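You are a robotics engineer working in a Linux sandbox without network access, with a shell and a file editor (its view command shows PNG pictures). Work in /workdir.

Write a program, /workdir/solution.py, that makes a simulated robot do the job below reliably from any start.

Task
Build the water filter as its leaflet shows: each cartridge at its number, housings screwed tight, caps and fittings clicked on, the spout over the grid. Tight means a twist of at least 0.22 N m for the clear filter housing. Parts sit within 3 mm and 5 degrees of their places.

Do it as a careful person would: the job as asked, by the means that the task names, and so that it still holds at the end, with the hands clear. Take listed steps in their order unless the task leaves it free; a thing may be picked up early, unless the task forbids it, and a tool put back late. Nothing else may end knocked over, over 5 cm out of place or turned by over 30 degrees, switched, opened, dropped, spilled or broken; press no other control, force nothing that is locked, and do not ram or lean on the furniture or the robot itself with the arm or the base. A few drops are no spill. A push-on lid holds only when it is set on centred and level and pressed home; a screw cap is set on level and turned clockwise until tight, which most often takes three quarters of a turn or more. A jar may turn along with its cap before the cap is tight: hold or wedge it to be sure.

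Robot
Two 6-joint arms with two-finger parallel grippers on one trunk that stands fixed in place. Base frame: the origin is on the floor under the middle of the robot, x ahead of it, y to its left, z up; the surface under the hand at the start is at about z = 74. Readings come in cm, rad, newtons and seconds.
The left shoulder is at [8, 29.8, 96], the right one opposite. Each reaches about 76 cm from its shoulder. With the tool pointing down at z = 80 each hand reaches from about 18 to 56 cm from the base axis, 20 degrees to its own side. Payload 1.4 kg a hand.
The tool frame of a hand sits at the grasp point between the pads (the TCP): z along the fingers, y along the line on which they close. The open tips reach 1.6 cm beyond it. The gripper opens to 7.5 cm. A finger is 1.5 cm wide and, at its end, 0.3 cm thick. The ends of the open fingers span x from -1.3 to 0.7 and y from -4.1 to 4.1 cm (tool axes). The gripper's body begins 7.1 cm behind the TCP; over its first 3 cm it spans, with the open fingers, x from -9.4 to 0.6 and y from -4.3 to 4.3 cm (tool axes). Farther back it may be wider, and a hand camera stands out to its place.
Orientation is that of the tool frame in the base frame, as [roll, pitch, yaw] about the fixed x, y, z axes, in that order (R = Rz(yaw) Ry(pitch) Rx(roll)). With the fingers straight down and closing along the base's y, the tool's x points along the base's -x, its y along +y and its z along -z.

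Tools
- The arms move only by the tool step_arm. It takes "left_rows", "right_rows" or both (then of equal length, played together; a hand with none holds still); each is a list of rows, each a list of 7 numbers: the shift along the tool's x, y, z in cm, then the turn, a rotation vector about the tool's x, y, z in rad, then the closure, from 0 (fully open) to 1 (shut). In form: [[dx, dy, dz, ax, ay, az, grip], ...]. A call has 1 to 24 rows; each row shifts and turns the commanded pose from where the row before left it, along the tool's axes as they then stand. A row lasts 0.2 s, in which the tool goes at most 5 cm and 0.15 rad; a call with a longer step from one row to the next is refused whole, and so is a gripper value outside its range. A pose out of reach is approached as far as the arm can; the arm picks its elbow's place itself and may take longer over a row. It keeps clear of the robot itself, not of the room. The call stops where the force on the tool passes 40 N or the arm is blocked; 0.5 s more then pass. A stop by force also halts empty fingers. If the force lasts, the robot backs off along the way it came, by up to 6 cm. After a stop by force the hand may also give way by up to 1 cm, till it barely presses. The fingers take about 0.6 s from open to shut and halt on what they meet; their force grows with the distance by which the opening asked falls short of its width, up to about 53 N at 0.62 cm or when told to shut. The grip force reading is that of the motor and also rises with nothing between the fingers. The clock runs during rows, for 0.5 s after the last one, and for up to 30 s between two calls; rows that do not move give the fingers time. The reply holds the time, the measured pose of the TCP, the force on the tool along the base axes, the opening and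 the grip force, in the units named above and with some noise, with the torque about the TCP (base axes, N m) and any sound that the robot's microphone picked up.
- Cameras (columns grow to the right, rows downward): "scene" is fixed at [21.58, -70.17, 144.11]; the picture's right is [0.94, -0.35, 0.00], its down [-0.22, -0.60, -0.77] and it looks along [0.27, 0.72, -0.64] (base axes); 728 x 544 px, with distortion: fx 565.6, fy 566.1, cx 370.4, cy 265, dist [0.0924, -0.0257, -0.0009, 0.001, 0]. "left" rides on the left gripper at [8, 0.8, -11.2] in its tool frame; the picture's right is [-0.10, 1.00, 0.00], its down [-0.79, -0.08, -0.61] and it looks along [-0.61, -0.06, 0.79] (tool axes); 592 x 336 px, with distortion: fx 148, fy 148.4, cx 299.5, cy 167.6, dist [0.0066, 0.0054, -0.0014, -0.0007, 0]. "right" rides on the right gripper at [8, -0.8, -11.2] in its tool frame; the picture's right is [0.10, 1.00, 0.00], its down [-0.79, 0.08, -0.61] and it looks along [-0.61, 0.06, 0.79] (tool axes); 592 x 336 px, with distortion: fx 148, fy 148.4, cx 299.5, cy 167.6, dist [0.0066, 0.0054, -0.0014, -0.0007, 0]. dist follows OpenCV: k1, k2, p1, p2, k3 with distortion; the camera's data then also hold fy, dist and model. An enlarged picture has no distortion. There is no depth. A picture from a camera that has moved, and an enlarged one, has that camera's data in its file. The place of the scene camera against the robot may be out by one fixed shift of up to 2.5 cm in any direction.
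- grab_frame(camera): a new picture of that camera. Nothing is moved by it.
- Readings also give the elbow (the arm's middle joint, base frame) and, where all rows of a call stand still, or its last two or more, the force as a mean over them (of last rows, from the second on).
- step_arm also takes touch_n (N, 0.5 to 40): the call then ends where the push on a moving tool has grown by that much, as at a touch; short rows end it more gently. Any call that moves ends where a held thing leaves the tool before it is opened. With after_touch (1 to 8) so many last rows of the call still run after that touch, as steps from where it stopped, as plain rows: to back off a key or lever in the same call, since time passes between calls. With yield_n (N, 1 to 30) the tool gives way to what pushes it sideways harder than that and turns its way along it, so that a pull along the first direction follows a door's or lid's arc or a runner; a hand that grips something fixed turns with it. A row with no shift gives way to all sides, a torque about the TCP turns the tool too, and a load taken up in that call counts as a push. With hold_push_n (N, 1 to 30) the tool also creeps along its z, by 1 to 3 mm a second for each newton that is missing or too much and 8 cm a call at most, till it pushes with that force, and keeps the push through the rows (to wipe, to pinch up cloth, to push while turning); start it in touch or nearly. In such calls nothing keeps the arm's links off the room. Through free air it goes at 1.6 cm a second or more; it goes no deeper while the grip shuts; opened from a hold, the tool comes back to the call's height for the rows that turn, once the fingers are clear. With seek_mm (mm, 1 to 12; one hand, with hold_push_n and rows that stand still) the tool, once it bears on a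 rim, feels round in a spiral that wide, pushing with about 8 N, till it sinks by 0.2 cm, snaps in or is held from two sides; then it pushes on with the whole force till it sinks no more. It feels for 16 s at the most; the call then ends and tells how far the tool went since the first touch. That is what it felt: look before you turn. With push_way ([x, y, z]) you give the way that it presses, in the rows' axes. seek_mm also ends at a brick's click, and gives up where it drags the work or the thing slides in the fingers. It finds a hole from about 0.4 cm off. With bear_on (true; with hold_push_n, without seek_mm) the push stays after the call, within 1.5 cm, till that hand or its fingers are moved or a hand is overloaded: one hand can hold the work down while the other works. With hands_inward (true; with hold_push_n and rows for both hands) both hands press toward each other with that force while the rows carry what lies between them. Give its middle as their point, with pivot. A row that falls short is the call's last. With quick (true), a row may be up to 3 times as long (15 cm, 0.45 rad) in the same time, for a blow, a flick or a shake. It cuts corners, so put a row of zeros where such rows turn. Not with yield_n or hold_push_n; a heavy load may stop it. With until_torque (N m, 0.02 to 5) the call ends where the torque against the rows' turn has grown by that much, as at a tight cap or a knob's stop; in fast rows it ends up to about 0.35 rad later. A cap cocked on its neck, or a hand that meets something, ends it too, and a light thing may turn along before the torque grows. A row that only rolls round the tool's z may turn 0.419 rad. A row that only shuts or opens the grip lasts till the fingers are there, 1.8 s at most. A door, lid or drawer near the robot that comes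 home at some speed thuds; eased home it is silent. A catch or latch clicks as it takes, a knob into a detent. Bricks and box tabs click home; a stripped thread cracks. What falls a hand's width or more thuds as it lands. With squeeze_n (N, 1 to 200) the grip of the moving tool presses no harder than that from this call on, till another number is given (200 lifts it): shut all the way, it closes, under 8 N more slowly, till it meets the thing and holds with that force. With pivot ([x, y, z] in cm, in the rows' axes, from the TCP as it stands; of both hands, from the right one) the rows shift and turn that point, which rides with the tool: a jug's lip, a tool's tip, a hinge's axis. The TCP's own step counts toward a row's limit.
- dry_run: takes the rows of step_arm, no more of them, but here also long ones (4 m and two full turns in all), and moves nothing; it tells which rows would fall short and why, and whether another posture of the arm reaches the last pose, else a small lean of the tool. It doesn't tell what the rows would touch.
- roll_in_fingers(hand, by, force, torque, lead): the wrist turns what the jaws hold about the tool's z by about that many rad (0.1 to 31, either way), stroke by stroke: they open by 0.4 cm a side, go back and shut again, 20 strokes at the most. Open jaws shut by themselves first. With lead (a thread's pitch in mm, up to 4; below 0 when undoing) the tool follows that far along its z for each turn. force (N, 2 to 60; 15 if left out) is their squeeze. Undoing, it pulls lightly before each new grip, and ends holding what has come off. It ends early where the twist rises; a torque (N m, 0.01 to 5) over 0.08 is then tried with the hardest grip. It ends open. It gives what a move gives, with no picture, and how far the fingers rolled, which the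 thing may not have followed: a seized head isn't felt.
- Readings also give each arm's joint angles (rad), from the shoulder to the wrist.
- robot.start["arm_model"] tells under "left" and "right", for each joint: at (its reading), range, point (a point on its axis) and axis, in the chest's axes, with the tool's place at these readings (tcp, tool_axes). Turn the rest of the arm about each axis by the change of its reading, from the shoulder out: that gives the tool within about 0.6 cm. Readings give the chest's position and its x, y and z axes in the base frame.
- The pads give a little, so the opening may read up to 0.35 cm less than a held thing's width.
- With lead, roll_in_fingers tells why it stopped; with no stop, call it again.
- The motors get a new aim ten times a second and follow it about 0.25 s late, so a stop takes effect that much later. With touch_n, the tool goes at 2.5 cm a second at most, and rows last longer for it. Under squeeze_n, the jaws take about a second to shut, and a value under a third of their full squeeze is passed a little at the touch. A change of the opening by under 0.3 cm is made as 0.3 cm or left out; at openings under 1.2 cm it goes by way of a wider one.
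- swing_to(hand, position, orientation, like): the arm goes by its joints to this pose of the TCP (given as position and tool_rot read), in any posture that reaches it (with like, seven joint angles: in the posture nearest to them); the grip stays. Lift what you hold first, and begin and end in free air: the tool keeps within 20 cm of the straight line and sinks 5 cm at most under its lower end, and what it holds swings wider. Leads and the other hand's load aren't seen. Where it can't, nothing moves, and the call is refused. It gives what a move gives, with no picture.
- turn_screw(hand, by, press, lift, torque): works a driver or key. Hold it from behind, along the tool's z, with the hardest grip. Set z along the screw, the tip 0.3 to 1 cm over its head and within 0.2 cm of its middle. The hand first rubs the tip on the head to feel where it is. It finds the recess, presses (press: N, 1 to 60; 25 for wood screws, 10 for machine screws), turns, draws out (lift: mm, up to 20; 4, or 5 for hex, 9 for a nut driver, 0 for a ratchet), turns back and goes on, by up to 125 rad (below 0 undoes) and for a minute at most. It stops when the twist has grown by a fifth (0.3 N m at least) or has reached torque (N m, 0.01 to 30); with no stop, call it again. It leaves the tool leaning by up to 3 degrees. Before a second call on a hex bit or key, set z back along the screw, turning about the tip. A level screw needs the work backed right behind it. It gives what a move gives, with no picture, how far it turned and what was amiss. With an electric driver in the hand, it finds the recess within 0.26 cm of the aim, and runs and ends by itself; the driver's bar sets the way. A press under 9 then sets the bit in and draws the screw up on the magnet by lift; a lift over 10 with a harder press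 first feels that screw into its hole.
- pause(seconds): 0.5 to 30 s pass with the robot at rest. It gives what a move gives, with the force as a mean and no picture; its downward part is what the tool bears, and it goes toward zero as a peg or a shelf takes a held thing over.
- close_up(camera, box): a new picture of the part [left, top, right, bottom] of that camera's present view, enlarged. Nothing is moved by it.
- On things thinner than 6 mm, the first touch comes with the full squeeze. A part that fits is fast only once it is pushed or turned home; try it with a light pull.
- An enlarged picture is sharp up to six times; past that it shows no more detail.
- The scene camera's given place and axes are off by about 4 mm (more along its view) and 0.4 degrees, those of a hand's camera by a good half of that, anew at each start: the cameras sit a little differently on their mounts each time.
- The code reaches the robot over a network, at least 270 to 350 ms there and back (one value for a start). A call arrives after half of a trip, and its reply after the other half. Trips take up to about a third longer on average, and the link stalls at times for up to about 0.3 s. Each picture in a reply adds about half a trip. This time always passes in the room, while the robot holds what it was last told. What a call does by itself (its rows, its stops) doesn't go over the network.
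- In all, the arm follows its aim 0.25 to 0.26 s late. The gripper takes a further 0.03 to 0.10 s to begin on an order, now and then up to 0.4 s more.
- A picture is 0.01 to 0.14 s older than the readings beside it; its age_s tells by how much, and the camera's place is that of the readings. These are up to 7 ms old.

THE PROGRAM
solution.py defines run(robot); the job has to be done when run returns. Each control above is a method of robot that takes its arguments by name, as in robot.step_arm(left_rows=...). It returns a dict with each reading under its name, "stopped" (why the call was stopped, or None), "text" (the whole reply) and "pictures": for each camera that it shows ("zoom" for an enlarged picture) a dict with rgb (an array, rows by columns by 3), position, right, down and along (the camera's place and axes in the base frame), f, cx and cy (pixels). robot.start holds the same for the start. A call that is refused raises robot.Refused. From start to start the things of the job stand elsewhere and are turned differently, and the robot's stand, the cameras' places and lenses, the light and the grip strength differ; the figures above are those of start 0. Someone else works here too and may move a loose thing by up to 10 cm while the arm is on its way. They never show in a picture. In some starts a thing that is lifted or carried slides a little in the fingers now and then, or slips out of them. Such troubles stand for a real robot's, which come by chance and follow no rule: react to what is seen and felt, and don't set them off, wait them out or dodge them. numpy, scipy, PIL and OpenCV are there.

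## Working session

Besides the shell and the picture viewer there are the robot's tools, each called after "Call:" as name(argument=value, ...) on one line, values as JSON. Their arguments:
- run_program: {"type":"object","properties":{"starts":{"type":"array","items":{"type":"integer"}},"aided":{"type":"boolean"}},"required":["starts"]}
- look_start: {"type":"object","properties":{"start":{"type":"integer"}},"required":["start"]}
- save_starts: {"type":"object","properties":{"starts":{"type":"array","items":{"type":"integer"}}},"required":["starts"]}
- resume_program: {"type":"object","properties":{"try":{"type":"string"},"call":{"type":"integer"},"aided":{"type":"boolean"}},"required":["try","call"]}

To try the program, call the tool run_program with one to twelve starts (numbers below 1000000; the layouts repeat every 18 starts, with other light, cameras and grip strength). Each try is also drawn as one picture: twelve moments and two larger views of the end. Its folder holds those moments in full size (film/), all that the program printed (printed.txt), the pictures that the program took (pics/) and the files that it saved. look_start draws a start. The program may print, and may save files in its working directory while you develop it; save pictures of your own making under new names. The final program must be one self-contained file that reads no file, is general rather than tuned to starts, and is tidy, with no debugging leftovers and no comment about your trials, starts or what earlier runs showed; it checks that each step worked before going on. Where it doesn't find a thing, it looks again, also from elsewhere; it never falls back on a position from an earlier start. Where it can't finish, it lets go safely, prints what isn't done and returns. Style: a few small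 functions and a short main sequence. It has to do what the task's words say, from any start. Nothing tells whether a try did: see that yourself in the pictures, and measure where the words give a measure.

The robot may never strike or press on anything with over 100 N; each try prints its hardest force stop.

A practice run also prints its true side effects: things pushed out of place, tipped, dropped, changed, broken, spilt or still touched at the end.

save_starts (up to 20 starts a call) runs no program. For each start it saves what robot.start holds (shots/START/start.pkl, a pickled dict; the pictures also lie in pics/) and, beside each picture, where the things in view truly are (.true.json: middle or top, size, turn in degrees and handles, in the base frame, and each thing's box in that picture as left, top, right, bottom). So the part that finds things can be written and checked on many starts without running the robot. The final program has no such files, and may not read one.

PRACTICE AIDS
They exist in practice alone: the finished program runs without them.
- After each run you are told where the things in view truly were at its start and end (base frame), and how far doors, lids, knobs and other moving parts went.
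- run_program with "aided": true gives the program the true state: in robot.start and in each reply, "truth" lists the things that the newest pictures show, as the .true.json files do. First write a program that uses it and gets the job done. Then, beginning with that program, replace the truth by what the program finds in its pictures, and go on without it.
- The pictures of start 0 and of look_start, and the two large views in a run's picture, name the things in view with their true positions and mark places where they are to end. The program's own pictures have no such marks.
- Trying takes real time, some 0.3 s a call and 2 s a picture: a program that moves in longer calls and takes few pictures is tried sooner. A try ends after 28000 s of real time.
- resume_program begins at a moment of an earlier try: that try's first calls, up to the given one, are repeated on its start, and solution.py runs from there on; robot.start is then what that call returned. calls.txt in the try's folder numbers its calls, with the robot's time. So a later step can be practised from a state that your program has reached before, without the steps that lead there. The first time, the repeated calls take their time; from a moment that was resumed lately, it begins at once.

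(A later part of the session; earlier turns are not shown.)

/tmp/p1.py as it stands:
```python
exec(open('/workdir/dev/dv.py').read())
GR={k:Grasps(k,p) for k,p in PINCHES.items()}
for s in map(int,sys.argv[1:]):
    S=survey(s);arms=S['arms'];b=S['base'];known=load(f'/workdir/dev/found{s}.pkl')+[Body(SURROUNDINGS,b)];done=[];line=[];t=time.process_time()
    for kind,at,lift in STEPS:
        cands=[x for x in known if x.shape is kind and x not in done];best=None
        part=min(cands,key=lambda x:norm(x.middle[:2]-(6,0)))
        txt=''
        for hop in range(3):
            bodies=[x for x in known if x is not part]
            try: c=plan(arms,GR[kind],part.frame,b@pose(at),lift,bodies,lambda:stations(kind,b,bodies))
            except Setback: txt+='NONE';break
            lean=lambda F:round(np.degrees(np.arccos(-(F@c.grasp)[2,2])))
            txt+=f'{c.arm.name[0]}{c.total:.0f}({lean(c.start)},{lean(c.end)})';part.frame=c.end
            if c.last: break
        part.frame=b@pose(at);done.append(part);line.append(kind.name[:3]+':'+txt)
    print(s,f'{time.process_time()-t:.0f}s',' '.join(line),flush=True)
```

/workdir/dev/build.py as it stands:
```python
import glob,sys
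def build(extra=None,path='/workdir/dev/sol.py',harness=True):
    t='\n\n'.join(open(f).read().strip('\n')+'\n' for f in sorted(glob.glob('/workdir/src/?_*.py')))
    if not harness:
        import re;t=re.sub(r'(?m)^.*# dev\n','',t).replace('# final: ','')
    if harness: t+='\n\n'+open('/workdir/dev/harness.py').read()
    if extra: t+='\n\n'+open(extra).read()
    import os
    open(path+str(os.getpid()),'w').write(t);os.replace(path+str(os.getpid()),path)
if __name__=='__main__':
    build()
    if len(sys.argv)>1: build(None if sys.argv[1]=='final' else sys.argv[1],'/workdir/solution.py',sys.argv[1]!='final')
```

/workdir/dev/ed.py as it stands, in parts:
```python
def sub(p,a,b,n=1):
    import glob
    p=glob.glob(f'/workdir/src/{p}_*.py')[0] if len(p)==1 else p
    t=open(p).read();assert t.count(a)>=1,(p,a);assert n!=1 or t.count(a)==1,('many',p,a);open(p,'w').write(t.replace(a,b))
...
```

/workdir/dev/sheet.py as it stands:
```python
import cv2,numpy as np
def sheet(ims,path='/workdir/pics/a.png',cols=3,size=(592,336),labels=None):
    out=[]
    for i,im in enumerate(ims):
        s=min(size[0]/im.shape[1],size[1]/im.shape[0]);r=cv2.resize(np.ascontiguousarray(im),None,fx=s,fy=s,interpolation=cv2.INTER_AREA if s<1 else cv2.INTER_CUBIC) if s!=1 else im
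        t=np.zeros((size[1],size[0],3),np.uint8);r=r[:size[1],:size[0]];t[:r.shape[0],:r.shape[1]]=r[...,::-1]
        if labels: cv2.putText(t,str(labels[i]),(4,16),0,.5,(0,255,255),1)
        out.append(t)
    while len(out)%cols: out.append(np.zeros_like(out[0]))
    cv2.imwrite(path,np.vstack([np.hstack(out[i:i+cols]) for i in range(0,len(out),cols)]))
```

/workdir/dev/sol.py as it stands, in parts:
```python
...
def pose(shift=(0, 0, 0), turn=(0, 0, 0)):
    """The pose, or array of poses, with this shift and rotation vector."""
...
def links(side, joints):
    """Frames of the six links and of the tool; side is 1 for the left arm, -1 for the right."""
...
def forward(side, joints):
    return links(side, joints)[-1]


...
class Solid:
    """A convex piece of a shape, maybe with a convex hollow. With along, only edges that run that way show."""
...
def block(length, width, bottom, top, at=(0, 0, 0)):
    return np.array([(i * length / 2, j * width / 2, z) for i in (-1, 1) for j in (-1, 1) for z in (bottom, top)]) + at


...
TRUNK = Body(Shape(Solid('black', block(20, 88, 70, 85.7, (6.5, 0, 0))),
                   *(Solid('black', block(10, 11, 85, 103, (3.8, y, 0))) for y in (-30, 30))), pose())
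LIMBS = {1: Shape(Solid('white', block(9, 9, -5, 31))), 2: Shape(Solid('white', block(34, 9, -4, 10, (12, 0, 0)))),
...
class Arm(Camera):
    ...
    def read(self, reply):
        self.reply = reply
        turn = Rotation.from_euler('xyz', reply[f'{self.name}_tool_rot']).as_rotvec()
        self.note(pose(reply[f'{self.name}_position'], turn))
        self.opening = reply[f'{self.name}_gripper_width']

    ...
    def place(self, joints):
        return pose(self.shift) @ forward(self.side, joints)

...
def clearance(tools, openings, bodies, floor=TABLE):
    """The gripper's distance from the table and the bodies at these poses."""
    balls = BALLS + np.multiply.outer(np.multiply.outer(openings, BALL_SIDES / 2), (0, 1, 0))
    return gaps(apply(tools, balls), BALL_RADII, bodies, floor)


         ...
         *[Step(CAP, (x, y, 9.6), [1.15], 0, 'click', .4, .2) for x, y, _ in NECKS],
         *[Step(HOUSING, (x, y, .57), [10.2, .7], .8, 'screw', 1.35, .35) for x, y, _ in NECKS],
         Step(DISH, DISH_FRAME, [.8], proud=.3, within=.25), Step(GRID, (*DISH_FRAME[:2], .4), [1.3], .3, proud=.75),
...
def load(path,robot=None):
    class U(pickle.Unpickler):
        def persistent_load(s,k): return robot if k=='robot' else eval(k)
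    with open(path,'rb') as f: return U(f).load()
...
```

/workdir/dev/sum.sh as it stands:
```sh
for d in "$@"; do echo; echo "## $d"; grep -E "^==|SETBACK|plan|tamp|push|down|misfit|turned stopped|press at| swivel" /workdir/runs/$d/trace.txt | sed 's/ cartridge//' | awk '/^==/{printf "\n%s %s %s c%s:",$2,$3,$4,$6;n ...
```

```bash
cd /workdir; awk '$1>=1064 && $1<=1090' runs/037_start39/calls.log | cut -c1-330; sed -n 350,385p runs/037_start22/trace.txt | cut -c1-150;  sed -n 350,380p runs/036_start19/trace.txt | cut -c1-150
```

```text
1065 2181.3 step_arm left rows 4 {'touch_n': 18} p [31.95, -4.18, 76.8] F [-0.2, 0.7, 1.2] w 4.64 None | 
1066 2182.5 step_arm left rows 2 {'touch_n': 18} p [31.86, -4.63, 76.88] F [-1.7, 2.2, 0.1] w 4.64 None | 
1067 2183.8 step_arm left rows 1 {'squeeze_n': 200} p [31.84, -4.68, 76.87] F [0.4, 0.3, -0.3] w 3.28 None | 
1068 2185.9 step_arm left rows 4 {'touch_n': 18} p [31.71, -4.62, 79.72] F [-0.8, 0.6, -2.5] w 3.28 None | 
1070 2192.0 step_arm left rows 23 {} p [37.7, 15.91, 106.87] F [2.6, -1.9, 1.1] w 3.26 None | 
1071 2197.2 step_arm left rows 22 {} p [20.62, 31.72, 79.61] F [0.3, -0.4, 0.0] w 3.26 None | 
1072 2199.7 step_arm left rows 5 {'touch_n': 10} p [20.12, 31.67, 77.12] F [-0.1, -0.5, 2.4] w 3.26 stopped in row 5 (left hand): the force on the tool changed by as much as was asked; the commanded pose now lies on the row's line, as far along as the tool got | stopped in row 5 (left hand): the force on the tool changed by as m
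1073 2200.9 step_arm left rows 1 {'squeeze_n': 200} p [20.12, 31.65, 77.13] F [-0.1, -0.2, -0.1] w 4.55 None | 
1074 2202.8 step_arm left rows 4 {'touch_n': 18} p [20.23, 31.72, 79.37] F [0.0, -0.4, -2.5] w 4.55 None | left hand out of reach, approached as far as the arm can: row 3 (row 3: the arm would meet the robot's body; short by 1.2 cm and 0.0 rad)
1075 2203.9 step_arm left rows 15 {} p [20.18, 31.71, 79.39] F [-0.2, 0.6, -1.4] w 4.55 None | left hand out of reach, approached as far as the arm can: row 1 (row 1: the arm would meet the robot's body; short by 0.9 cm and 0.0 rad)
1076 2205.1 step_arm left rows 1 {'squeeze_n': 200} p [20.18, 31.77, 79.41] F [0.9, -0.2, -1.7] w 5.85 None | 
1077 2206.2 step_arm left rows 4 {'touch_n': 18} p [20.19, 31.77, 79.41] F [0.0, -0.3, -1.9] w 5.85 None | left hand out of reach, approached as far as the arm can: row 1 (row 1: the arm would meet the robot's body; short by 1.0 cm and 0.0 rad)
1078 2207.2 step_arm left rows 21 {} p [20.18, 31.75, 79.43] F [0.7, -0.3, -1.1] w 5.85 None | left hand out of reach, approached as far as the arm can: row 1 (row 1: the arm would meet the robot's body; short by 0.8 cm and 0.0 rad)
1079 2208.5 step_arm left rows 14 {} p [20.19, 31.75, 79.43] F [0.2, -0.5, -1.5] w 5.85 None | left hand out of reach, approached as far as the arm can: row 1 (row 1: the arm would meet the robot's body; short by 1.1 cm and 0.017 rad)
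1080 2209.7 step_arm left rows 1 {'squeeze_n': 200} p [20.21, 31.73, 79.45] F [0.6, -0.4, -1.3] w 7.15 None | 
1081 2210.8 step_arm left rows 4 {'touch_n': 18} p [20.22, 31.73, 79.45] F [-0.3, 0.6, -0.9] w 7.15 None | left hand out of reach, approached as far as the arm can: row 1 (row 1: the arm would meet the robot's body; short by 1.0 cm and 0.0 rad)
1082 2215.8 step_arm left rows 21 {} p [22.85, 42.35, 101.82] F [0.3, 0.2, 0.9] w 7.15 None | 
1085 2221.8 step_arm left rows 12 {} p [27.92, 35.68, 85.36] F [-0.5, 0.5, 1.7] w 7.15 None | 
1087 2226.1 step_arm left rows 15 {} p [21.52, 41.89, 85.9] F [0.8, 1.1, -0.7] w 7.15 None | 
1089 2235.6 step_arm left rows 1 {'squeeze_n': 200} p [21.53, 41.88, 85.9] F [-0.5, -0.2, -0.9] w 2.29 None | 
1090 2239.7 step_arm left rows 16 {} p [23.27, 33.53, 81.46] F [0.5, 1.3, 0.7] w 2.29 None | 
   at [ 1.42 -0.18  1.04] 
   grasp 5.71 5.76
  part0/2 #310 housing sup 0.57 n 252 d [-1.9  0.5  1.8] mm tilt 0.4
  base by left #311  sup 0.78 n 1808 d [-0.5 -0.5  0.1] mm tilt 0.2
  base by scene #313  sup 0.61 n 603 d [-0.9 -0.8  2.2] mm tilt 0.3
  part0/2 #314 housing sup 0.54 n 390 d [ 0.8 -1.9  0.2] mm tilt 0.7
   off 2 [ 2.08 -3.02 20.83] [-0.6 -0.4 -0.2] c 585
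  base by left #316  sup 0.75 n 1865 d [0.  1.5 0.4] mm tilt 0.2
  base by scene #318  sup 0.61 n 624 d [-0.7 -2.2  1.8] mm tilt 0.6
  part0/2 #319 housing sup 0.51 n 373 d [0.1 0.2 0.2] mm tilt 0.1
   off 0 [-1.51  1.31 -0.16] [ 0.4  0.5 -0.1] c 589
  base by left #321  sup 0.73 n 1958 d [ 0.1 -0.  -1.2] mm tilt 0.1
  base by scene #323  sup 0.64 n 666 d [-1.7 -2.6  5.1] mm tilt 0.3
  part0/2 #324 housing sup 0.57 n 356 d [ 1.4 -0.9 -0. ] mm tilt 0.4
   off 2 [ 2.29  0.81 20.9 ] [-0.1 -0.3  0.5] c 597
  base by left #326  sup 0.73 n 1766 d [-1.  -1.1  0.2] mm tilt 0.0
  base by scene #328  sup 0.60 n 571 d [-0.4 -1.3  4.5] mm tilt 0.3
  part0/2 #329 housing sup 0.57 n 352 d [ 0.7 -0.4  0.5] mm tilt 0.2
   off 0 [0.26 2.29 0.95] [0.4 0.2 0.6] c 601
  base by left #331  sup 0.73 n 1676 d [ 0.5 -1.   0.8] mm tilt 0.3
  base by scene #333  sup 0.61 n 603 d [-0.6 -0.5  4.1] mm tilt 0.2
  part0/2 #334 housing sup 0.55 n 336 d [ 0.4 -1.1  0.4] mm tilt 1.3
   down -0.3 [-1.31 -0.94  2.32] 0.8 [-0.7, 1.3, 2.3] c 608
  base by left #336  sup 0.66 n 1632 d [0.6 0.9 0.6] mm tilt 0.2
  base by scene #338  sup 0.62 n 653 d [-1.2 -1.3  3.5] mm tilt 0.2
  part0/3 #339 housing sup 0.50 n 337 d [-0.2  0.1  0.8] mm tilt 0.2
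  turn left -135.43 of -148.97 cost 2.23 lean 21.0 10.17
  base by left #341  sup 0.72 n 1798 d [-1.7 -0.5  0.1] mm tilt 0.5
   grasp 5.74 5.76
   turned  0 [-2.0, 1.4, 4.8] c 621
   grasp 5.71 5.76
   turned  0 [-1.1, 0.8, 6.5] c 627
   grasp 5.68 5.76
   turned  0 [-0.5, 1.7, 6.9] c 633
  base by left #343  sup 0.73 n 1736 d [ 0.2 -0.7  0.2] mm tilt 0.5
   grasp 5.68 5.76
  base by scene #307  sup 0.69 n 1048 d [ 0.6 -1.3 -1.8] mm tilt 0.4
  part0/3 #308 housing sup 0.51 n 440 d [ 2.9 -2.6 -2.4] mm tilt 2.0
   at [ 0.54 -0.85 -0.6 ] 
   grasp 5.69 5.76
  part0/2 #310 housing sup 0.55 n 245 d [-2.2 -2.   0.1] mm tilt 0.3
  base by right #311  sup 0.72 n 1657 d [ 0.  -1.2 -0.2] mm tilt 0.2
  base by scene #313  sup 0.68 n 720 d [ 1.5 -1.1 -2.2] mm tilt 0.1
  part0/2 #314 housing sup 0.46 n 391 d [ 0.5  2.2 -1.6] mm tilt 0.6
   off 2 [ 2.68 -0.01 17.62] [ 0.5 -0.8  0.4] c 584
  base by right #316  sup 0.72 n 1777 d [0.2 0.2 0.6] mm tilt 0.2
  base by scene #318  sup 0.70 n 890 d [ 1.8 -2.3 -4.5] mm tilt 0.4
  part0/2 #319 housing sup 0.49 n 411 d [ 1.5 -0.1 -0.1] mm tilt 0.6
   off 0 [-1.75  0.66 -1.96] [0.4 0.7 0.1] c 588
  base by right #321  sup 0.73 n 2005 d [-0.4  0.7 -0.9] mm tilt 0.1
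  base by scene #323  sup 0.66 n 1057 d [ 0.4 -1.  -0.8] mm tilt 0.3
  part0/2 #324 housing sup 0.51 n 359 d [-0.3  0.1  0.1] mm tilt 0.8
   off 2 [ 1.09  5.95 17.05] [ 1.5 -0.3  0.1] c 595
  base by right #326  sup 0.69 n 1781 d [-0.1 -0.1 -0.5] mm tilt 0.1
  base by scene #328  sup 0.70 n 1022 d [ 0.4 -1.1 -0.1] mm tilt 0.4
  part0/2 #329 housing sup 0.48 n 335 d [ 0.2  0.6 -0.8] mm tilt 0.3
   off 0 [-0.2  -0.45  0.76] [-0.2  0.  -0. ] c 599
  base by right #331  sup 0.68 n 1693 d [-0.2  0.2  0.1] mm tilt 0.1
  base by scene #333  sup 0.69 n 962 d [-0.  -0.5  0.8] mm tilt 0.5
  part0/2 #334 housing sup 0.50 n 331 d [-0.4 -0.3 -0.4] mm tilt 1.2
   down -0.3 [-0.44  0.21 -0.12] 0.9 [-0.7, -0.6, 1.8] c 603
  base by right #336  sup 0.69 n 1698 d [ 0.6 -1.   0.6] mm tilt 0.2
  base by scene #338  sup 0.70 n 1011 d [-0.  -0.2 -0.7] mm tilt 0.5
  part0/3 #339 housing sup 0.51 n 423 d [-0.5 -0.   0.5] mm tilt 0.5
  turn right -121.88 of -148.97 cost 2.52 lean 28.0 10.15
  base by right #341  sup 0.78 n 1420 d [ 0.4 -0.8 -0.9] mm tilt 0.3
   grasp 5.69 5.76
```

```bash
cd /workdir; cat dev/dv.py | head -30; grep -c "does not get tight" runs/03*/trace.txt | grep -v ":0"; grep -h "meet the robot" runs/03[3-7]*/calls.log | wc -l; grep -c "meet the robot" runs/03[3-7]*/calls.log | grep -v ":0"; awk '$1>=1072 && $1<=1075' runs/037_start39/moves.txt
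```

```text
import os;os.environ["OMP_NUM_THREADS"]=os.environ["OPENBLAS_NUM_THREADS"]="1"
import sys,pickle,json,time;sys.path.insert(0,'/workdir/dev')
import build as _b;_b.build()
from sol import *
from sheet import sheet
np.set_printoptions(precision=3,suppress=True,linewidth=200)
def campose(p):
    T=np.eye(4);u,_,v=np.linalg.svd(np.array([p['right'],p['down'],p['along']]).T);T[:3,:3]=u@v;T[:3,3]=p['position'];return T
def toolof(r,hand):
    T=np.eye(4);T[:3,:3]=Rotation.from_euler('xyz',r[hand+'_tool_rot']).as_matrix();T[:3,3]=r[hand+'_position'];return T
def draw(view,items,z=1,im=None,col=(255,0,255)):
    im=cv2.resize(view.rgb,None,fx=z,fy=z,interpolation=cv2.INTER_CUBIC) if im is None else im
    for shape,frame in items:
        P,n=view.outline(shape,frame)
        for u in (view.pixels(frame,P)+.5)*z-.5: cv2.circle(im,tuple(int(a) for a in np.round(u*16)),11,col,-1,cv2.LINE_AA,4)
    return im
def truth(s):
    out={}
    for c in('scene','left','right'):
        t=json.load(open(f'/workdir/shots/{s%18}/pics/000_{c}.true.json'));t=t if isinstance(t,list) else t.get('things',t)
        for x in t: out[tuple(x['centre'])]=x
    return list(out.values())
def rundir(s): return f'/workdir/runs/{"009" if s in (0,1,2,4,5,6,7,8) else "010"}_start{s}'
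def survey(s):
    if isinstance(s,int):
        S=load(rundir(s)+'/survey.pkl')
        for i,v in enumerate(S['views']):
            tool=v.camera@inv(S['arms'][i>6].mount);v.blockers=[Body(FINGERS[k],tool@pose((0,k*3.75,0))) for k in(-1,1)]
        return S
    import glob
6
runs/037_start39/calls.log:6
1072 1 5 1 0 1 0.19102 0.0543 2.59754 0.46438 -0.00426 -0.31155 0.19576 0.18738 2.6334 0.30763 -0.00661 -0.30597 0.19537 0.16887 2.63055 0.33571 -0.00329 -0.30778 0.001 0.003 0.003 -0.009 -0.009 0.009 0.0 0.0 0.0 0.0 0.0 0.0
1074 1 4 1 0 0 0.19438 0.16826 2.63063 0.33622 -0.00321 -0.30877 0.19406 0.00231 2.57165 0.56116 -0.00321 -0.30909 0.19671 0.06849 2.60207 0.46205 -0.00427 -0.31052 -0.001 -0.003 -0.003 0.009 -1e-05 -0.00158 -0.00266 -0.06843 -0.03442 0.10762 0.00098 0.00085
1075 1 15 0 0 0 0.19671 0.06849 2.60207 0.46205 -0.00427 -0.31052 0.09056 -0.1285 2.47058 0.59519 -0.19428 -0.07807 0.19751 0.07011 2.60052 0.46577 -0.00322 -0.30864 -0.001 0.003 0.003 -0.009 -0.009 0.009 -0.1096 -0.20543 -0.14073 0.12893 -0.20093 0.242
```

```bash
cd /workdir; cat dev/p1.py; cat > /tmp/t1.py <<'E'
exec(open('/workdir/dev/dv.py').read())
bench,n,i=load('/workdir/runs/037_start39/state1078.pkl')
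arm=bench.arms[0]
J=[(0.19537,0.16887,2.63055,0.33571,-0.00329,-0.30778),(0.19671,0.06849,2.60207,0.46205,-0.00427,-0.31052),(0.19406,0.00231,2.57165,0.56116,-0.00321,-0.30909)]
for j in J:
    j=np.array(j);T=arm.place(j);read=forward(1,j-arm.offsets)
    L=links(1,j-arm.offsets)
    print(T[:3,3],read[:3,3],'free',clearance(read[None],4.5,[TRUNK],-np.inf),'j4',L[3][:3,3],'j5',L[4][:3,3])
# how near to the shoulder did the wrist get in all recent runs?
import glob
best=[]
for f in glob.glob('/workdir/runs/03[3-7]*/moves.txt'):
    M=np.loadtxt(f)
    for side in(1,-1):
        m=M[M[:,1]==side]
        if not len(m): continue
        w=links(side,m[:,18:24])[4][:,:3,3]
        d=norm(w-(6,30*side,96),axis=1);k=d.argmin();best.append((d[k].round(1),f[14:26],side,m[k,0],w[k].round(1)))
for b in sorted(best,key=lambda b:b[0])[:12]: print(b)
E
python /tmp/t1.py
```

```text
exec(open('/workdir/dev/dv.py').read())
import sol
def quiet(*a): LOG.append(' '.join(str(np.round(x,0).astype(int)) if isinstance(x,(float,np.floating)) else str(x) for x in a))
sol.say=quiet
ONLY=os.environ.get('ONLY','')
for s in map(int,sys.argv[1:]):
    S=survey(s);bench=Bench.__new__(Bench);bench.arms=S['arms'];b=bench.table=S['base'];bench.base=Body(BASE,b);bench.stock=list(STOCK)
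    bench.loose=[Part(x.shape,x.frame) for x in load(f'/workdir/dev/found{s}.pkl')[1:]];line=[];t=time.process_time()
    def fake_carry(bench,part,step,leeway,later):
        h,st=plan_carry(bench.arms,part,b@raised(step.seat,step.drop)@step.turns,step.heights[0]+2,bench.obstacles(part),later,b,leeway);part.frame=st;line.append('ROOM '+LOG[-2]+LOG[-1]+str((inv(b)@st)[:2,3].round()))
    sol.carry=fake_carry;sol.inspect=lambda *a:True;del LOG[:]
    for step in STEPS:
        try: make_room(bench,step,0)
        except Setback: line.append('ROOMFAIL '+LOG[-1])
    line+=sorted(set(l for l in LOG if 'room' in l))
    for step in STEPS:
        kind=step.kind;seat=b@step.seat
        part=min([x for x in bench.loose if x.shape is kind],key=lambda x:norm(x.frame[:3,3]-seat[:3,3]));txt=''
        if any(o in kind.name for o in ONLY.split(',')):
          goals=raised(seat,step.drop)@step.turns;h=None
          for hop in range(5):
            ob=bench.obstacles(part)
            for lee in (0,.15,.3):
                try: h,st=plan_carry(bench.arms,part,goals,step.heights[0]+2,ob,(),b,lee);break
                except Setback: txt+='!';h=None
            if h is None: txt+='NONE';break
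            w=LOG[-1].split();txt+=f'{w[1][0]}{w[2]}({w[-4]},{w[-3]})'
            if st is None: break
            part.frame=st;txt+='^' if st[2,3]>77 else ''
          part.frame=seat
          try:
            if kind is HOUSING: h,a=plan_turn(bench.arms,part,-2.6,bench.obstacles(part),0);txt+=f'/{np.degrees(a):.0f}'
            if kind in SWIVELS and h:
                bench.arm=h.arm;h.arm.part,h.arm.load,h.arm.width=part,inv(h.grasp),h.width
                part.frame=best_turn(bench,goals,step.heights[0]+2);h.arm.part=None
                for k in range(5):
                    m=misturn(bench,part,step);h,a=plan_turn(bench.arms,part,m,bench.obstacles(part),0);w=LOG[-1].split();txt+=f"/{h.arm.name[0]}{np.degrees(a):.0f}@{w[-2]}z{w[-1]}"
                    part.frame=part.frame@spin('z',a)
                    if abs(a-m)<.01 and abs(a)<.5: break
          except Setback: txt+='/NONE'
          line.append(kind.name[:3]+':'+txt)
        part.frame=seat;bench.attach(part,step.seat)
    print(s,f'{time.process_time()-t:.0f}s',' '.join(line),flush=True)
[21.798 31.726 76.867] [19.756 31.589 77.03 ] free [1.064] j4 [ 25.551  34.489 100.579] j5 [24.917 34.343 93.207]
[21.82  31.758 79.127] [19.826 31.629 79.247] free [1.108] j4 [ 25.557  34.518 102.813] j5 [24.941 34.375 95.44 ]
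[21.787 31.695 80.877] [19.834 31.581 80.978] free [1.184] j4 [ 25.629  34.479 104.526] j5 [24.995 34.335 97.155]
(np.float64(17.3), '037_start39/', -1, np.float64(869.0), array([ 23.2, -30.9,  97.5]))
(np.float64(18.5), '037_start23/', 1, np.float64(351.0), array([24.5, 29.5, 96.8]))
(np.float64(18.9), '034_start21/', 1, np.float64(16.0), array([ 22.8,  31. , 104.5]))
(np.float64(19.0), '033_start9/m', -1, np.float64(162.0), array([ 24.5, -34. ,  94.5]))
(np.float64(19.2), '037_start39/', 1, np.float64(331.0), array([24.9, 33.5, 96.8]))
(np.float64(19.6), '033_start7/m', -1, np.float64(199.0), array([ 24.4, -23.9,  98.6]))
(np.float64(19.8), '037_start22/', 1, np.float64(14.0), array([ 22.9,  31.1, 106.3]))
(np.float64(19.8), '036_start18/', 1, np.float64(349.0), array([25.3, 25.4, 96.1]))
(np.float64(20.3), '037_start23/', -1, np.float64(830.0), array([ 26.2, -30.8,  95.2]))
(np.float64(20.9), '036_start19/', 1, np.float64(18.0), array([  5.7,  11.6, 105.9]))
(np.float64(21.1), '034_start34/', 1, np.float64(18.0), array([ 17.8,  15.9, 106.5]))
(np.float64(21.1), '035_start38/', 1, np.float64(18.0), array([ 17.9,  16.1, 106.4]))
```

```bash
cd /workdir; nproc; cat dev/ed.py; cp -r src /tmp/src_ctx11; cat > /tmp/e1.py <<'E'
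exec(open('/workdir/dev/ed.py').read())
sub('c',"""                   *(Solid('black', block(10, 11, 85, 103, (3.8, y, 0))) for y in (-30, 30))), pose())""",
"""                   *(Solid('black', block(length, 11, bottom, 103, (length / 2 - 1.2, y, 0)))
                     for length, bottom in ((10, 85), (13.7, 93.5)) for y in (-30, 30))), pose())""")
sub('i',"'screw', 1.35, .35)","'screw', 1.35, .45)")
E
python /tmp/e1.py; python /tmp/t1.py | head -3; cat src/d_vision.py src/f_finding.py
```

```text
2
def sub(p,a,b,n=1):
    import glob
    p=glob.glob(f'/workdir/src/{p}_*.py')[0] if len(p)==1 else p
    t=open(p).read();assert t.count(a)>=1,(p,a);assert n!=1 or t.count(a)==1,('many',p,a);open(p,'w').write(t.replace(a,b))
def between(p,a,b,new):
    import glob
    p=glob.glob(f'/workdir/src/{p}_*.py')[0] if len(p)==1 else p
    t=open(p).read();i=t.index(a);j=t.index(b,i+1) if b else len(t);open(p,'w').write(t[:i]+new+t[j:])
[21.798 31.726 76.867] [19.756 31.589 77.03 ] free [1.064] j4 [ 25.551  34.489 100.579] j5 [24.917 34.343 93.207]
[21.82  31.758 79.127] [19.826 31.629 79.247] free [-0.554] j4 [ 25.557  34.518 102.813] j5 [24.941 34.375 95.44 ]
[21.787 31.695 80.877] [19.834 31.581 80.978] free [-1.617] j4 [ 25.629  34.479 104.526] j5 [24.995 34.335 97.155]
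# ---------------------------------------------------------------- fitting shapes to pictures

EDGE_ERROR = 3  # pixels; large, since neighbouring points of an edge err alike


def raw_tints(rgb):
    """Per pixel: log of red and of blue over green, and log brightness."""
    level = np.log(cv2.GaussianBlur(rgb.astype(np.float32), (0, 0), .7) + 6)
    return np.dstack([level[..., 0] - level[..., 1], level[..., 2] - level[..., 1], level.mean(2)])


def table_tint(tints, guess=None):
    """The tint of the green table: the commonest one near the guess, or else near the greenest."""
    tints = tints[tints[..., 2] > 4.3]
    if guess is None:
        likely = tints[norm(tints[:, :2] - (-.16, -.1), axis=1) < .25]
        guess = np.median(likely[np.argsort(likely[:, :2].sum(1))[:len(likely) // 5]], axis=0)
    for width in (.06, .04, .03):
        near = norm(tints[:, :2] - guess[:2], axis=1) < width
        guess = np.median(tints[near], axis=0) if near.sum() > 2000 else guess
    return guess


class View:
    """A picture without distortion, the pose of its camera and the bodies that may be in the way."""

    def __init__(self, picture, camera, blockers=(), table=None):
        self.rgb, self.camera, self.blockers, self.table = picture['rgb'], camera, list(blockers), table
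        self.focal, self.centre = picture['f'], np.array([picture['cx'], picture['cy']])
        self.size = np.array(self.rgb.shape[1::-1])

    @cached_property
    def smooth(self):
        return cv2.GaussianBlur(np.sqrt(self.rgb + np.float32(15)), (0, 0), .8)

    @cached_property
    def tints(self):
        """The tints, with the table at (0, 0, 0)."""
        tints = raw_tints(self.rgb)
        return tints - table_tint(tints, self.table)

    def colouring(self, kind, known):
        """Two planes: how much each pixel has the kind's colour, and 0 where known bodies hide or resemble it."""
        free = np.zeros(self.rgb.shape[:2], np.uint8)
        free[1:-1, 1:-1] = 1
        for body in [*self.blockers, *known]:
            for solid in body.shape.solids:
                counts = body in self.blockers or np.ptp(solid.points[:, 2]) > 5 or kind.resembles(solid.colour)
                if counts and (apply(inv(self.camera) @ body.frame, solid.points)[:, 2] > .5).all():
                    cv2.fillConvexPoly(free, cv2.convexHull(self.pixels(body.frame, solid.points).astype(np.int32)), 0)
        free = cv2.erode(free, np.ones((3, 3))).astype(np.float32)
        return np.dstack([kind.likeness(self.tints) * free, free])

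    def pixels(self, frames, points):
        seen = apply(inv(self.camera) @ frames, points)
        return seen[..., :2] / np.maximum(seen[..., 2:], .1) * self.focal + self.centre

    def extent(self, shape, frame):
        """How large the shape shows, as far as it is in the picture."""
        at = self.pixels(frame, shape.skin)
        return at.std(0).mean() * ((at > 3) & (at < self.size - 4)).all(1).mean() ** 3

    def among(self, bodies):
        """The same view, with more bodies in the way."""
        view = copy(self)
        view.smooth, view.blockers = self.smooth, [*self.blockers, *bodies]
        return view

    def outline(self, shape, frame):
        """The edge points of the shape that the picture should show, and their normals in the picture."""
        eye = self.camera[:3, 3]
        points, ways = shape.outline(apply(inv(frame), [eye])[0], frame[2, :3])
        at = self.pixels(frame, points)
        shown = ((at > 3) & (at < self.size - 4)).all(1)
        for body, margin in [(Body(shape, frame), -.03), *((body, .07) for body in self.blockers)]:
            shown[shown] = ~body.hides(apply(frame, points[shown]), eye, margin)
        ways = unit(self.pixels(frame, points + .01 * ways) - at)
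        return points[shown], (ways[:, ::-1] * (1, -1))[shown]

    def grain(self, blur):
        """At each pixel, how strongly edges nearby run one way, as a vector of twice their normal's angle."""
        image = cv2.GaussianBlur(self.smooth, (0, 0), 1)
        gx, gy = (cv2.Sobel(image, -1, *order, scale=1 / 8) for order in ((1, 0), (0, 1)))
        xx, yy, xy = (gx * gx).sum(2), (gy * gy).sum(2), (gx * gy).sum(2)
        return cv2.GaussianBlur(np.dstack([xx - yy, 2 * xy]) / (xx + yy + .06)[..., None], (0, 0), blur)

    def edges_near(self, at, normals, reach):
        """For each pixel the offset along its normal to the likeliest edge within reach, and a weight."""
        steps = np.arange(-reach - 1, reach + 2)
        lines = at[:, None] + normals[:, None] * steps[:, None]
        profile = sum(sample(self.smooth, lines + (normals[:, ::-1] * (side, -side))[:, None]) for side in (-2, 0, 2))
        slope = norm(profile[:, 2:] - profile[:, :-2], axis=2) / 3
        left, mid, right = slope[:, :-2], slope[:, 1:-1], slope[:, 2:]
        peaks = mid * ((mid >= left) & (mid > right))
        best = np.arange(len(at)), (np.sqrt(peaks) * np.exp(-(steps[2:-2] / reach) ** 2)).argmax(1)
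        shift = (left - right)[best] / np.minimum(2 * (left - 2 * mid + right)[best], -1e-6)
        return steps[2:-2][best[1]] + np.clip(shift, -1, 1), np.clip(peaks[best] / .4 - .5, 0, 1)


def sample(image, at):
    at = at.astype(np.float32)
    return cv2.remap(image, at[..., 0], at[..., 1], cv2.INTER_LINEAR, borderMode=cv2.BORDER_REPLICATE)


class Fit:
    """A pose refined on the edges in pictures. support: the share of the outline found; certainty: its information."""

    def __init__(self, views, shape, frame, guess, spread, reaches=(7, 5, 4, 3)):
        self.frame, self.support, self.found = frame, 0, 0
        self.certainty = prior = inv(spread @ spread.T)
        for reach in reaches:
            sights = [(view, *view.outline(shape, self.frame)) for view in views]
            sights = [self.match(*sight, reach) for sight in sights if len(sight[1]) >= 12]
            if not sights:
                return
            weights = np.concatenate([sight[-1] for sight in sights])
            for _ in range(4):
                misses, slopes = map(np.concatenate, zip(*(self.misses(*sight[:-1]) for sight in sights)))
                weighted = slopes.T * weights / (EDGE_ERROR * (1 + (3 * misses / reach) ** 2)) ** 2
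                self.certainty = weighted @ slopes + prior
                pull = weighted @ misses - prior @ log(inv(guess) @ self.frame)
                self.frame = self.frame @ exp(np.linalg.solve(self.certainty, pull))
        self.found = (weights * np.exp(-(misses / 1.5) ** 2)).sum()
        self.support = self.found / len(misses)

    def match(self, view, points, normals, reach):
        at = view.pixels(self.frame, points)
        offsets, weights = view.edges_near(at, normals, reach)
        return view, points, normals, at + normals * offsets[:, None], weights

    def misses(self, view, points, normals, edges):
        """How far each point is from its edge, and how it moves toward it with a twist of the frame."""
        relative = inv(view.camera) @ self.frame
        seen = apply(relative, points)
        pull = np.c_[normals, -(normals * seen[:, :2]).sum(1) / seen[:, 2]] * view.focal / seen[:, 2:]
        pull = pull @ relative[:3, :3]
        return ((edges - view.pixels(self.frame, points)) * normals).sum(1), np.c_[pull, np.cross(points, pull)]


def locate(views, shape, guess, spread):
    """The best fit of the shape near the guess; spread holds the twists by which the guess may be out."""
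    fits = [Fit(views, shape, guess, guess, spread)]
    frames, marks = guess @ exp(RANDOM.normal(size=(1500, spread.shape[1])) @ spread.T), []
    for view in views:
        points, normals = view.outline(shape, guess)
        if len(points) >= 12:
            some = RANDOM.permutation(len(points))[:150]
            nx, ny = normals[some].T
            blur = view.pixels(frames, points[some]).std(0).mean()
            marks.append((view, points[some], np.c_[nx * nx - ny * ny, 2 * nx * ny], blur))
    if marks:
        for coarseness, keep, size in ((1 / 7, 10, .4), (0, 6, .15)):
            grains = [view.grain(max(2, blur * coarseness)) for view, _, _, blur in marks]

            def score(trials):
                return sum((sample(grain, view.pixels(trials, points)) * doubled).sum((1, 2))
                           for grain, (view, points, doubled, _) in zip(grains, marks))

            frames, _ = climb(score, frames[np.argsort(-score(frames))[:keep]], spread * size, rounds=4)
        fits += [Fit(views, shape, frame, guess, spread) for frame in frames[:3]]
    return max(fits, key=lambda fit: fit.found * fit.support)
# ---------------------------------------------------------------- finding things

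CONVINCING = .23  # the merit of a fit that needs no second search


def resting(kind, frame, shift, turn):
    """The twists by which a thing that rests on something may be off this pose."""
    upright = inv(frame) @ pose(apply(frame, [kind.middle])[0])
    return doubt(upright, (shift, shift, .1 + 4 * kind.wobble), (kind.wobble, kind.wobble, turn))


def guesses(kind, colourings, base, low, high):
    """Poses in which the kind's colour, as all views see it, fills its shape and fades round it."""
    cell = max(.25, (np.prod(high - low) / 3e5) ** (1 / 3))
    grid = np.stack(np.meshgrid(*(np.arange(a, b, cell) for a, b in zip(low, high)), indexing='ij'), -1)
    total = sum(sample(colouring, view.pixels(np.eye(4), grid.reshape(len(grid), -1, 3)))
                for view, colouring in colourings.items())
    volume = (total[..., 0] / (total[..., 1] + .5)).reshape(grid.shape[:3])

    def score(frames):
        inside, around = (ndimage.map_coordinates(volume, (apply(frames, points) - low).T / cell, order=1)
                          for points in kind.probes)
        return inside.mean(0) - 2 * (around ** 2.5).mean(0)

    stride = max(1, int(kind.radius / 6 / cell))
    heat = ndimage.uniform_filter(volume.max(2), int(1.5 * kind.radius / cell))[::stride, ::stride]
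    places = grid[::stride, ::stride, 0].reshape(-1, 3)[np.argsort(-heat, None)[:1200]]
    places[:, 2] = TABLE + BASE_HEIGHT * over_base(base, places)
    found = []
    for rest in kind.rests:
        turns = [0] if len(kind.twins) > 2 and abs(rest[2, 2]) > .9 else circle(24)
        frames = (pose(places)[:, None] @ spin('z', turns) @ rest).reshape(-1, 4, 4)
        frames = distinct(kind, frames[np.argsort(-score(frames))[:300]], kind.radius / 3, 14)
        found += zip(*climb(score, frames, np.array([resting(kind, f, cell * stride, .1) for f in frames]), 4, 30))
    return distinct(kind, [frame for frame, _ in sorted(found, key=lambda pair: -pair[1])], .5, 30)


def distinct(kind, frames, gap, count):
    """The first of these poses that are at least gap apart."""
    frames, chosen = np.array(frames), []
    while len(frames) and len(chosen) < count:
        chosen.append(frames[0])
        frames = frames[kind.apart(frames[0], frames) > gap]
    return np.array(chosen)


def overlap(kind, frame, colourings):
    """How much more of its colour there is within the thing's silhouette at this pose than round it, up to 1."""
    body, within, around = Body(kind, frame), np.array([0., 5.]), np.array([0., 5.])
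    points = apply(frame, np.random.default_rng(0).uniform(kind.low - 1.2, kind.high + 1.2, (500, 3)))
    for view in best_views(kind, frame, colourings):
        eye = view.camera[:3, 3]
        inside, near = (body.hides(2 * points - eye, eye, margin) for margin in (0, 1))
        values = sample(colourings[view], view.pixels(np.eye(4), points[None]))[0]
        within += inside @ values + (0, .1 * inside.sum())
        around += (near & ~inside) @ values
    within, around = within[0] / within[1], around[0] / around[1]
    return max(within - around, 0) / (within + .25)


def best_views(kind, frame, views):
    return sorted(views, key=lambda view: -view.extent(kind, frame))[:4]


def find(kind, views, known, middle, reach):
    """The best fit of a thing of this kind within reach of a point of the table, apart from the known bodies.

    The first of those is the base.
    """
    height = min(apply(kind.rests, kind.points)[..., 2].max() + BASE_HEIGHT, 13)
    colourings = {view: view.colouring(kind, known) for view in views}

    def fitted(frame):
        chosen = [view.among(known) for view in best_views(kind, frame, views)]
        spread = resting(kind, frame, .3 + kind.radius / 25, .1)
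        each = [locate(some, kind, frame, spread) for some in ([chosen] if len(views) > 2 else zip(chosen))]
        fit = max(each, key=lambda fit: fit.found * fit.support)
        fit.support, fit.overlap = np.mean([fit.support for fit in each]), overlap(kind, fit.frame, colourings)
        free = gaps(apply(fit.frame, kind.skin)[:, None], 0, known, TABLE - 1) > 0
        fit.merit = fit.support * fit.overlap * free.mean()
        return fit

    fits = []
    while len(fits) < 10 and not any(fit.merit > CONVINCING for fit in fits):
        frames = guesses(kind, colourings, known[0].frame, np.r_[middle - reach, TABLE - 1],
                         np.r_[middle + reach, TABLE + height + 1.5])
        frames = sorted(frames, key=lambda frame: -overlap(kind, frame, colourings))
        upright = [frame for frame in frames if frame[2, 2] > .9]
        fits += map(fitted, distinct(kind, frames[:4] + upright[:1] + frames[4:], .8, 5))
        best = max(fits, key=lambda fit: fit.merit).frame
        pivot = pose(Body(kind, best).middle)
        fits.append(fitted(pivot @ spin('z', PI) @ inv(pivot) @ best))
    return max(fits, key=lambda fit: fit.merit)


def find_all(kinds, views, base, ghosts):
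    """A pose for each of these things; doubtful ones are looked for again once the others are known."""
    bodies, merits = {}, {}
    for index, kind in [*enumerate(kinds)] * 2:
        if merits.get(index, 0) < CONVINCING:
            bodies.pop(index, None)
            known = [base, *bodies.values(), *(ghost for ghost in ghosts if ghost.shape is kind)]
            fit = find(kind, views, known, base.frame[:2, 3] + (1, 3), np.array((27, 47)))
            bodies[index], merits[index] = Body(kind, fit.frame), fit.merit
            say('  stock', kind.name, bodies[index].middle.round(), 'up', fit.frame[2, 2], fit.support, fit.overlap)  # dev
    return [bodies[index].frame for index in range(len(kinds))]
```

```bash
cd /workdir; grep -n -B8 -A8 "SETBACK" runs/037_start23/trace.txt | cut -c1-150 | tail -42; echo; for d in runs/03[5-7]*; do grep -A1 "  plan" $d/trace.txt | grep " part" | sed 's/.*#[0-9]* //' ; done | awk '{print}' | sed 's/cartridge//' | awk '{gsub(/[\[\]]/," "); print $1, $3, $9}' | sort -k3 -n | awk '{printf "%s %s %s | ", $1,$2,$3}'
```

```text
240-   wall 14.4 cpu 3.6 {'step_arm': 7.6, 'close_up': 2.5} MB 357
241-  inspect #202 cap sup 0.95 n 23 ov 0.68 d [-41.8  34.6  -1.8] mm tilt 0.6
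242-  inspect #204 cap sup 0.93 n 44 ov 0.72 d [-1.   1.4  2.6] mm tilt 1.4
243-  plan left 6.34 2.9  lean 28.0 28.0 w 3
244-  part0/1 #206 cap sup 0.85 n 41 d [1.2 1.9 0.6] mm tilt 0.0
245-   at [0.96 0.07 0.26] 
--
384-   at [ 3.96 -0.6   2.2 ] 
385-   grasp 5.74 5.76
386-  part0/2 #322 housing sup 0.45 n 214 d [-0.4 -0.3  0.1] mm tilt 0.2
387-  inspect #323 housing sup 0.55 n 270 ov 0.58 d [2.7 1.4 1. ] mm tilt 0.8
388-  plan left 3.75 1.29  lean 27.0 63.0 w 5.76
389-  part0/1 #325 housing sup 0.65 n 322 d [-0.9 -2.1  1. ] mm tilt 0.5
390-   at [ 1.24  0.15 -1.38] 
391-   grasp 5.68 5.76
392:!! SETBACK it did not come free c 691
393-  find base #326  sup 0.75 n 1626 d [3.4 1.7 0.1] mm tilt 0.2
394-== 11 housing 1 c 696 t 1433.0
395-   wall 32.1 cpu 5.5 {'step_arm': 21.8, 'close_up': 4.1} MB 357
396-  inspect #327 housing sup 0.58 n 290 ov 0.64 d [  3.8   2.6 -39.7] mm tilt 1.6
397-  inspect #329 housing sup 0.54 n 268 ov 0.58 d [ 0.8  1.2 -1.2] mm tilt 0.4
398-  plan left 3.92 1.62  lean 35.0 56.0 w 5.76
399-  part0/1 #331 housing sup 0.66 n 333 d [ 0.2  2.  -1.1] mm tilt 0.4
400-   at [-0.75 -0.38 -0.09] 
--
450-  part0/3 #376 housing sup 0.55 n 363 d [-0.  -0.4  1.5] mm tilt 0.1
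451-  misfit [0.4  1.55 0.05 0.  ]
452-== 12 dish 0 c 811 t 1707.7
453-   wall 40.9 cpu 6.1 {'step_arm': 29.3, 'close_up': 4.7} MB 357
454-  inspect #378 dish sup 0.67 n 238 ov 0.66 d [-0.4 -0.2 -2.5] mm tilt 1.3
455-  plan right 12.1 1.26 station lean 7.0 7.0 w 5.55
456-  part0/2 #380 dish sup 0.64 n 220 d [ 2.3  6.  -8.4] mm tilt 0.2
457-   at [ 2.81  2.04 -6.37] stopped in row 2 (right hand): the force on the tool changed by as muc
458:!! SETBACK the fingers did not get round it c 821
459-  find base #381  sup 0.75 n 1507 d [3.8 3.  0.3] mm tilt 0.4
460-== 12 dish 1 c 827 t 1749.9
461-   wall 41.5 cpu 6.2 {'step_arm': 29.7, 'close_up': 4.8} MB 357
462-  plan right 12.55 1.31 station lean 7.0 7.0 w 5.55
463-  part0/2 #382 dish sup 0.62 n 214 d [-0.6 -5.6  7.2] mm tilt 0.1
464-   at [ 0.11  0.99 -0.76] 
465-   grasp 5.42 5.55
466-  part0/1 #383 dish sup 0.66 n 210 d [ 0.5 -0.3  0.9] mm tilt 1.7

dish 0.64 -8.4 | housing 0.42 -3.8 | elbow 0.62 -2.6 | housing 0.57 -2.5 | orange 0.89 -2.5 | spout 0.66 -2.5 | housing 0.44 -2.4 | housing 0.48 -2.4 | ring 0.89 -2.3 | elbow 0.57 -2.1 | black 0.79 -1.8 | black 0.82 -1.8 | spout 0.73 -1.8 | white 0.86 -1.8 | grid 0.73 -1.6 | housing 0.46 -1.6 | housing 0.47 -1.6 | housing 0.50 -1.6 | white 0.83 -1.6 | orange 0.86 -1.5 | orange 0.86 -1.5 | ring 0.85 -1.4 | ring 0.94 -1.4 | dish 0.70 -1.3 | elbow 0.66 -1.3 | grid 0.66 -1.3 | grid 0.69 -1.3 | housing 0.67 -1.3 | ring 0.93 -1.3 | white 0.79 -1.3 | black 0.86 -1.2 | ring 0.87 -1.2 | ring 0.91 -1.2 | ring 0.93 -1.2 | ring 0.94 -1.2 | black 0.83 -1.1 | grid 0.67 -1.1 | grid 0.74 -1.1 | housing 0.66 -1.1 | knob 0.64 -1.1 | ring 0.90 -1.1 | ring 0.91 -1.1 | ring 0.92 -1.1 | ring 0.94 -1.1 | spout 0.62 -1.1 | dish 0.73 -1. | housing 0.53 -1. | ring 0.87 -1. | ring 0.91 -1. | cap 0.92 -0.9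 | ring 0.85 -0.9 | ring 0.93 -0.9 | cap 0.90 -0.8 | cap 0.93 -0.8 | grid 0.74 -0.8 | housing 0.40 -0.8 | orange 0.86 -0.8 | ring 0.88 -0.8 | ring 0.90 -0.8 | white 0.84 -0.8 | housing 0.50 -0.7 | housing 0.57 -0.7 | orange 0.86 -0.7 | ring 0.89 -0.7 | ring 0.93 -0.7 | housing 0.54 -0.6 | housing 0.64 -0.6 | ring 0.94 -0.6 | spout 0.62 -0.6 | white 0.85 -0.6 | cap 0.87 -0.5 | elbow 0.75 -0.5 | elbow 0.94 -0.5 | black 0.79 -0.4 | grid 0.74 -0.4 | housing 0.47 -0.4 | housing 0.50 -0.4 | ring 0.91 -0.4 | housing 0.57 -0.3 | orange 0.87 -0.3 | spout 0.78 -0.3 | black 0.79 -0.2 | black 0.80 -0.2 | cap 0.86 -0.2 | cap 0.94 -0.2 | elbow 0.84 -0.2 | grid 0.65 -0.2 | housing 0.50 -0.2 | housing 0.54 -0.2 | housing 0.56 -0.2 | ring 0.89 -0.2 | ring 0.91 -0.2 | ring 0.93 -0.2 | dish 0.65 -0.1 | housing 0.52 -0.1 | ring 0.93 -0.1 | ring 0.93 -0.1 | ring 0.94 -0.1 | white 0.85 -0.1 | cap 0.00 0. | cap 0.94 -0. | dish 0.70 0. | elbow 0.71 0. | housing 0.53 -0. | housing 0.59 -0. | housing 0.61 0. | knob 0.60 -0. | orange 0.87 0. | cap 0.89 0.1 | knob 0.67 0.1 | ring 0.87 0.1 | cap 0.70 0.2 | housing 0.52 0.2 | housing 0.53 0.2 | housing 0.57 0.2 | ring 0.93 0.2 | black 0.81 0.3 | cap 0.92 0.3 | dish 0.69 0.3 | elbow 0.65 0.3 | housing 0.43 0.3 | housing 0.53 0.3 | ring 0.95 0.3 | white 0.85 0.3 | knob 0.61 0.4 | ring 0.86 0.4 | ring 0.94 0.4 | housing 0.53 0.5 | ring 0.90 0.5 | ring 0.93 0.5 | cap 0.85 0.6 | cap 0.87 0.6 | dish 0.69 0.6 | housing 0.44 0.6 | housing 0.57 0.6 | knob 0.72 0.6 | ring 0.92 0.6 | white 0.82 0.6 | elbow 0.75 0.7 | grid 0.70 0.7 | knob 0.71 0.7 | dish 0.55 0.8 | knob 0.69 0.8 | cap 0.89 0.9 | elbow 0.49 0.9 | housing 0.55 0.9 | dish 0.64 1. | housing 0.65 1. | ring 0.89 1. | housing 0.65 1.1 | orange 0.82 1.1 | cap 0.84 1.2 | spout 0.64 1.2 | elbow 0.63 1.4 |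 ring 0.96 1.4 | cap 0.89 1.5 | grid 0.69 1.6 | ring 0.91 1.6 | housing 0.62 1.8 | cap 0.92 1.9 | knob 0.60 1.9 | housing 0.50 2. | spout 0.61 2. | cap 0.90 2.6 | cap 0.95 2.6 | cap 0.92 2.9 | cap 0.91 3. | cap 0.67 3.9 | cap 0.88 3.9 | ring 0.94 4.2 | elbow 0.72 4.4 | spout 0.49 4.4 | housing 0.37 5. | cap 0.88 5.2 | spout 0.64 5.6 | cap 0.91 6. | dish 0.62 7.2 | spout 0.47 13.1 | cap 0.19 13.9 | 
```

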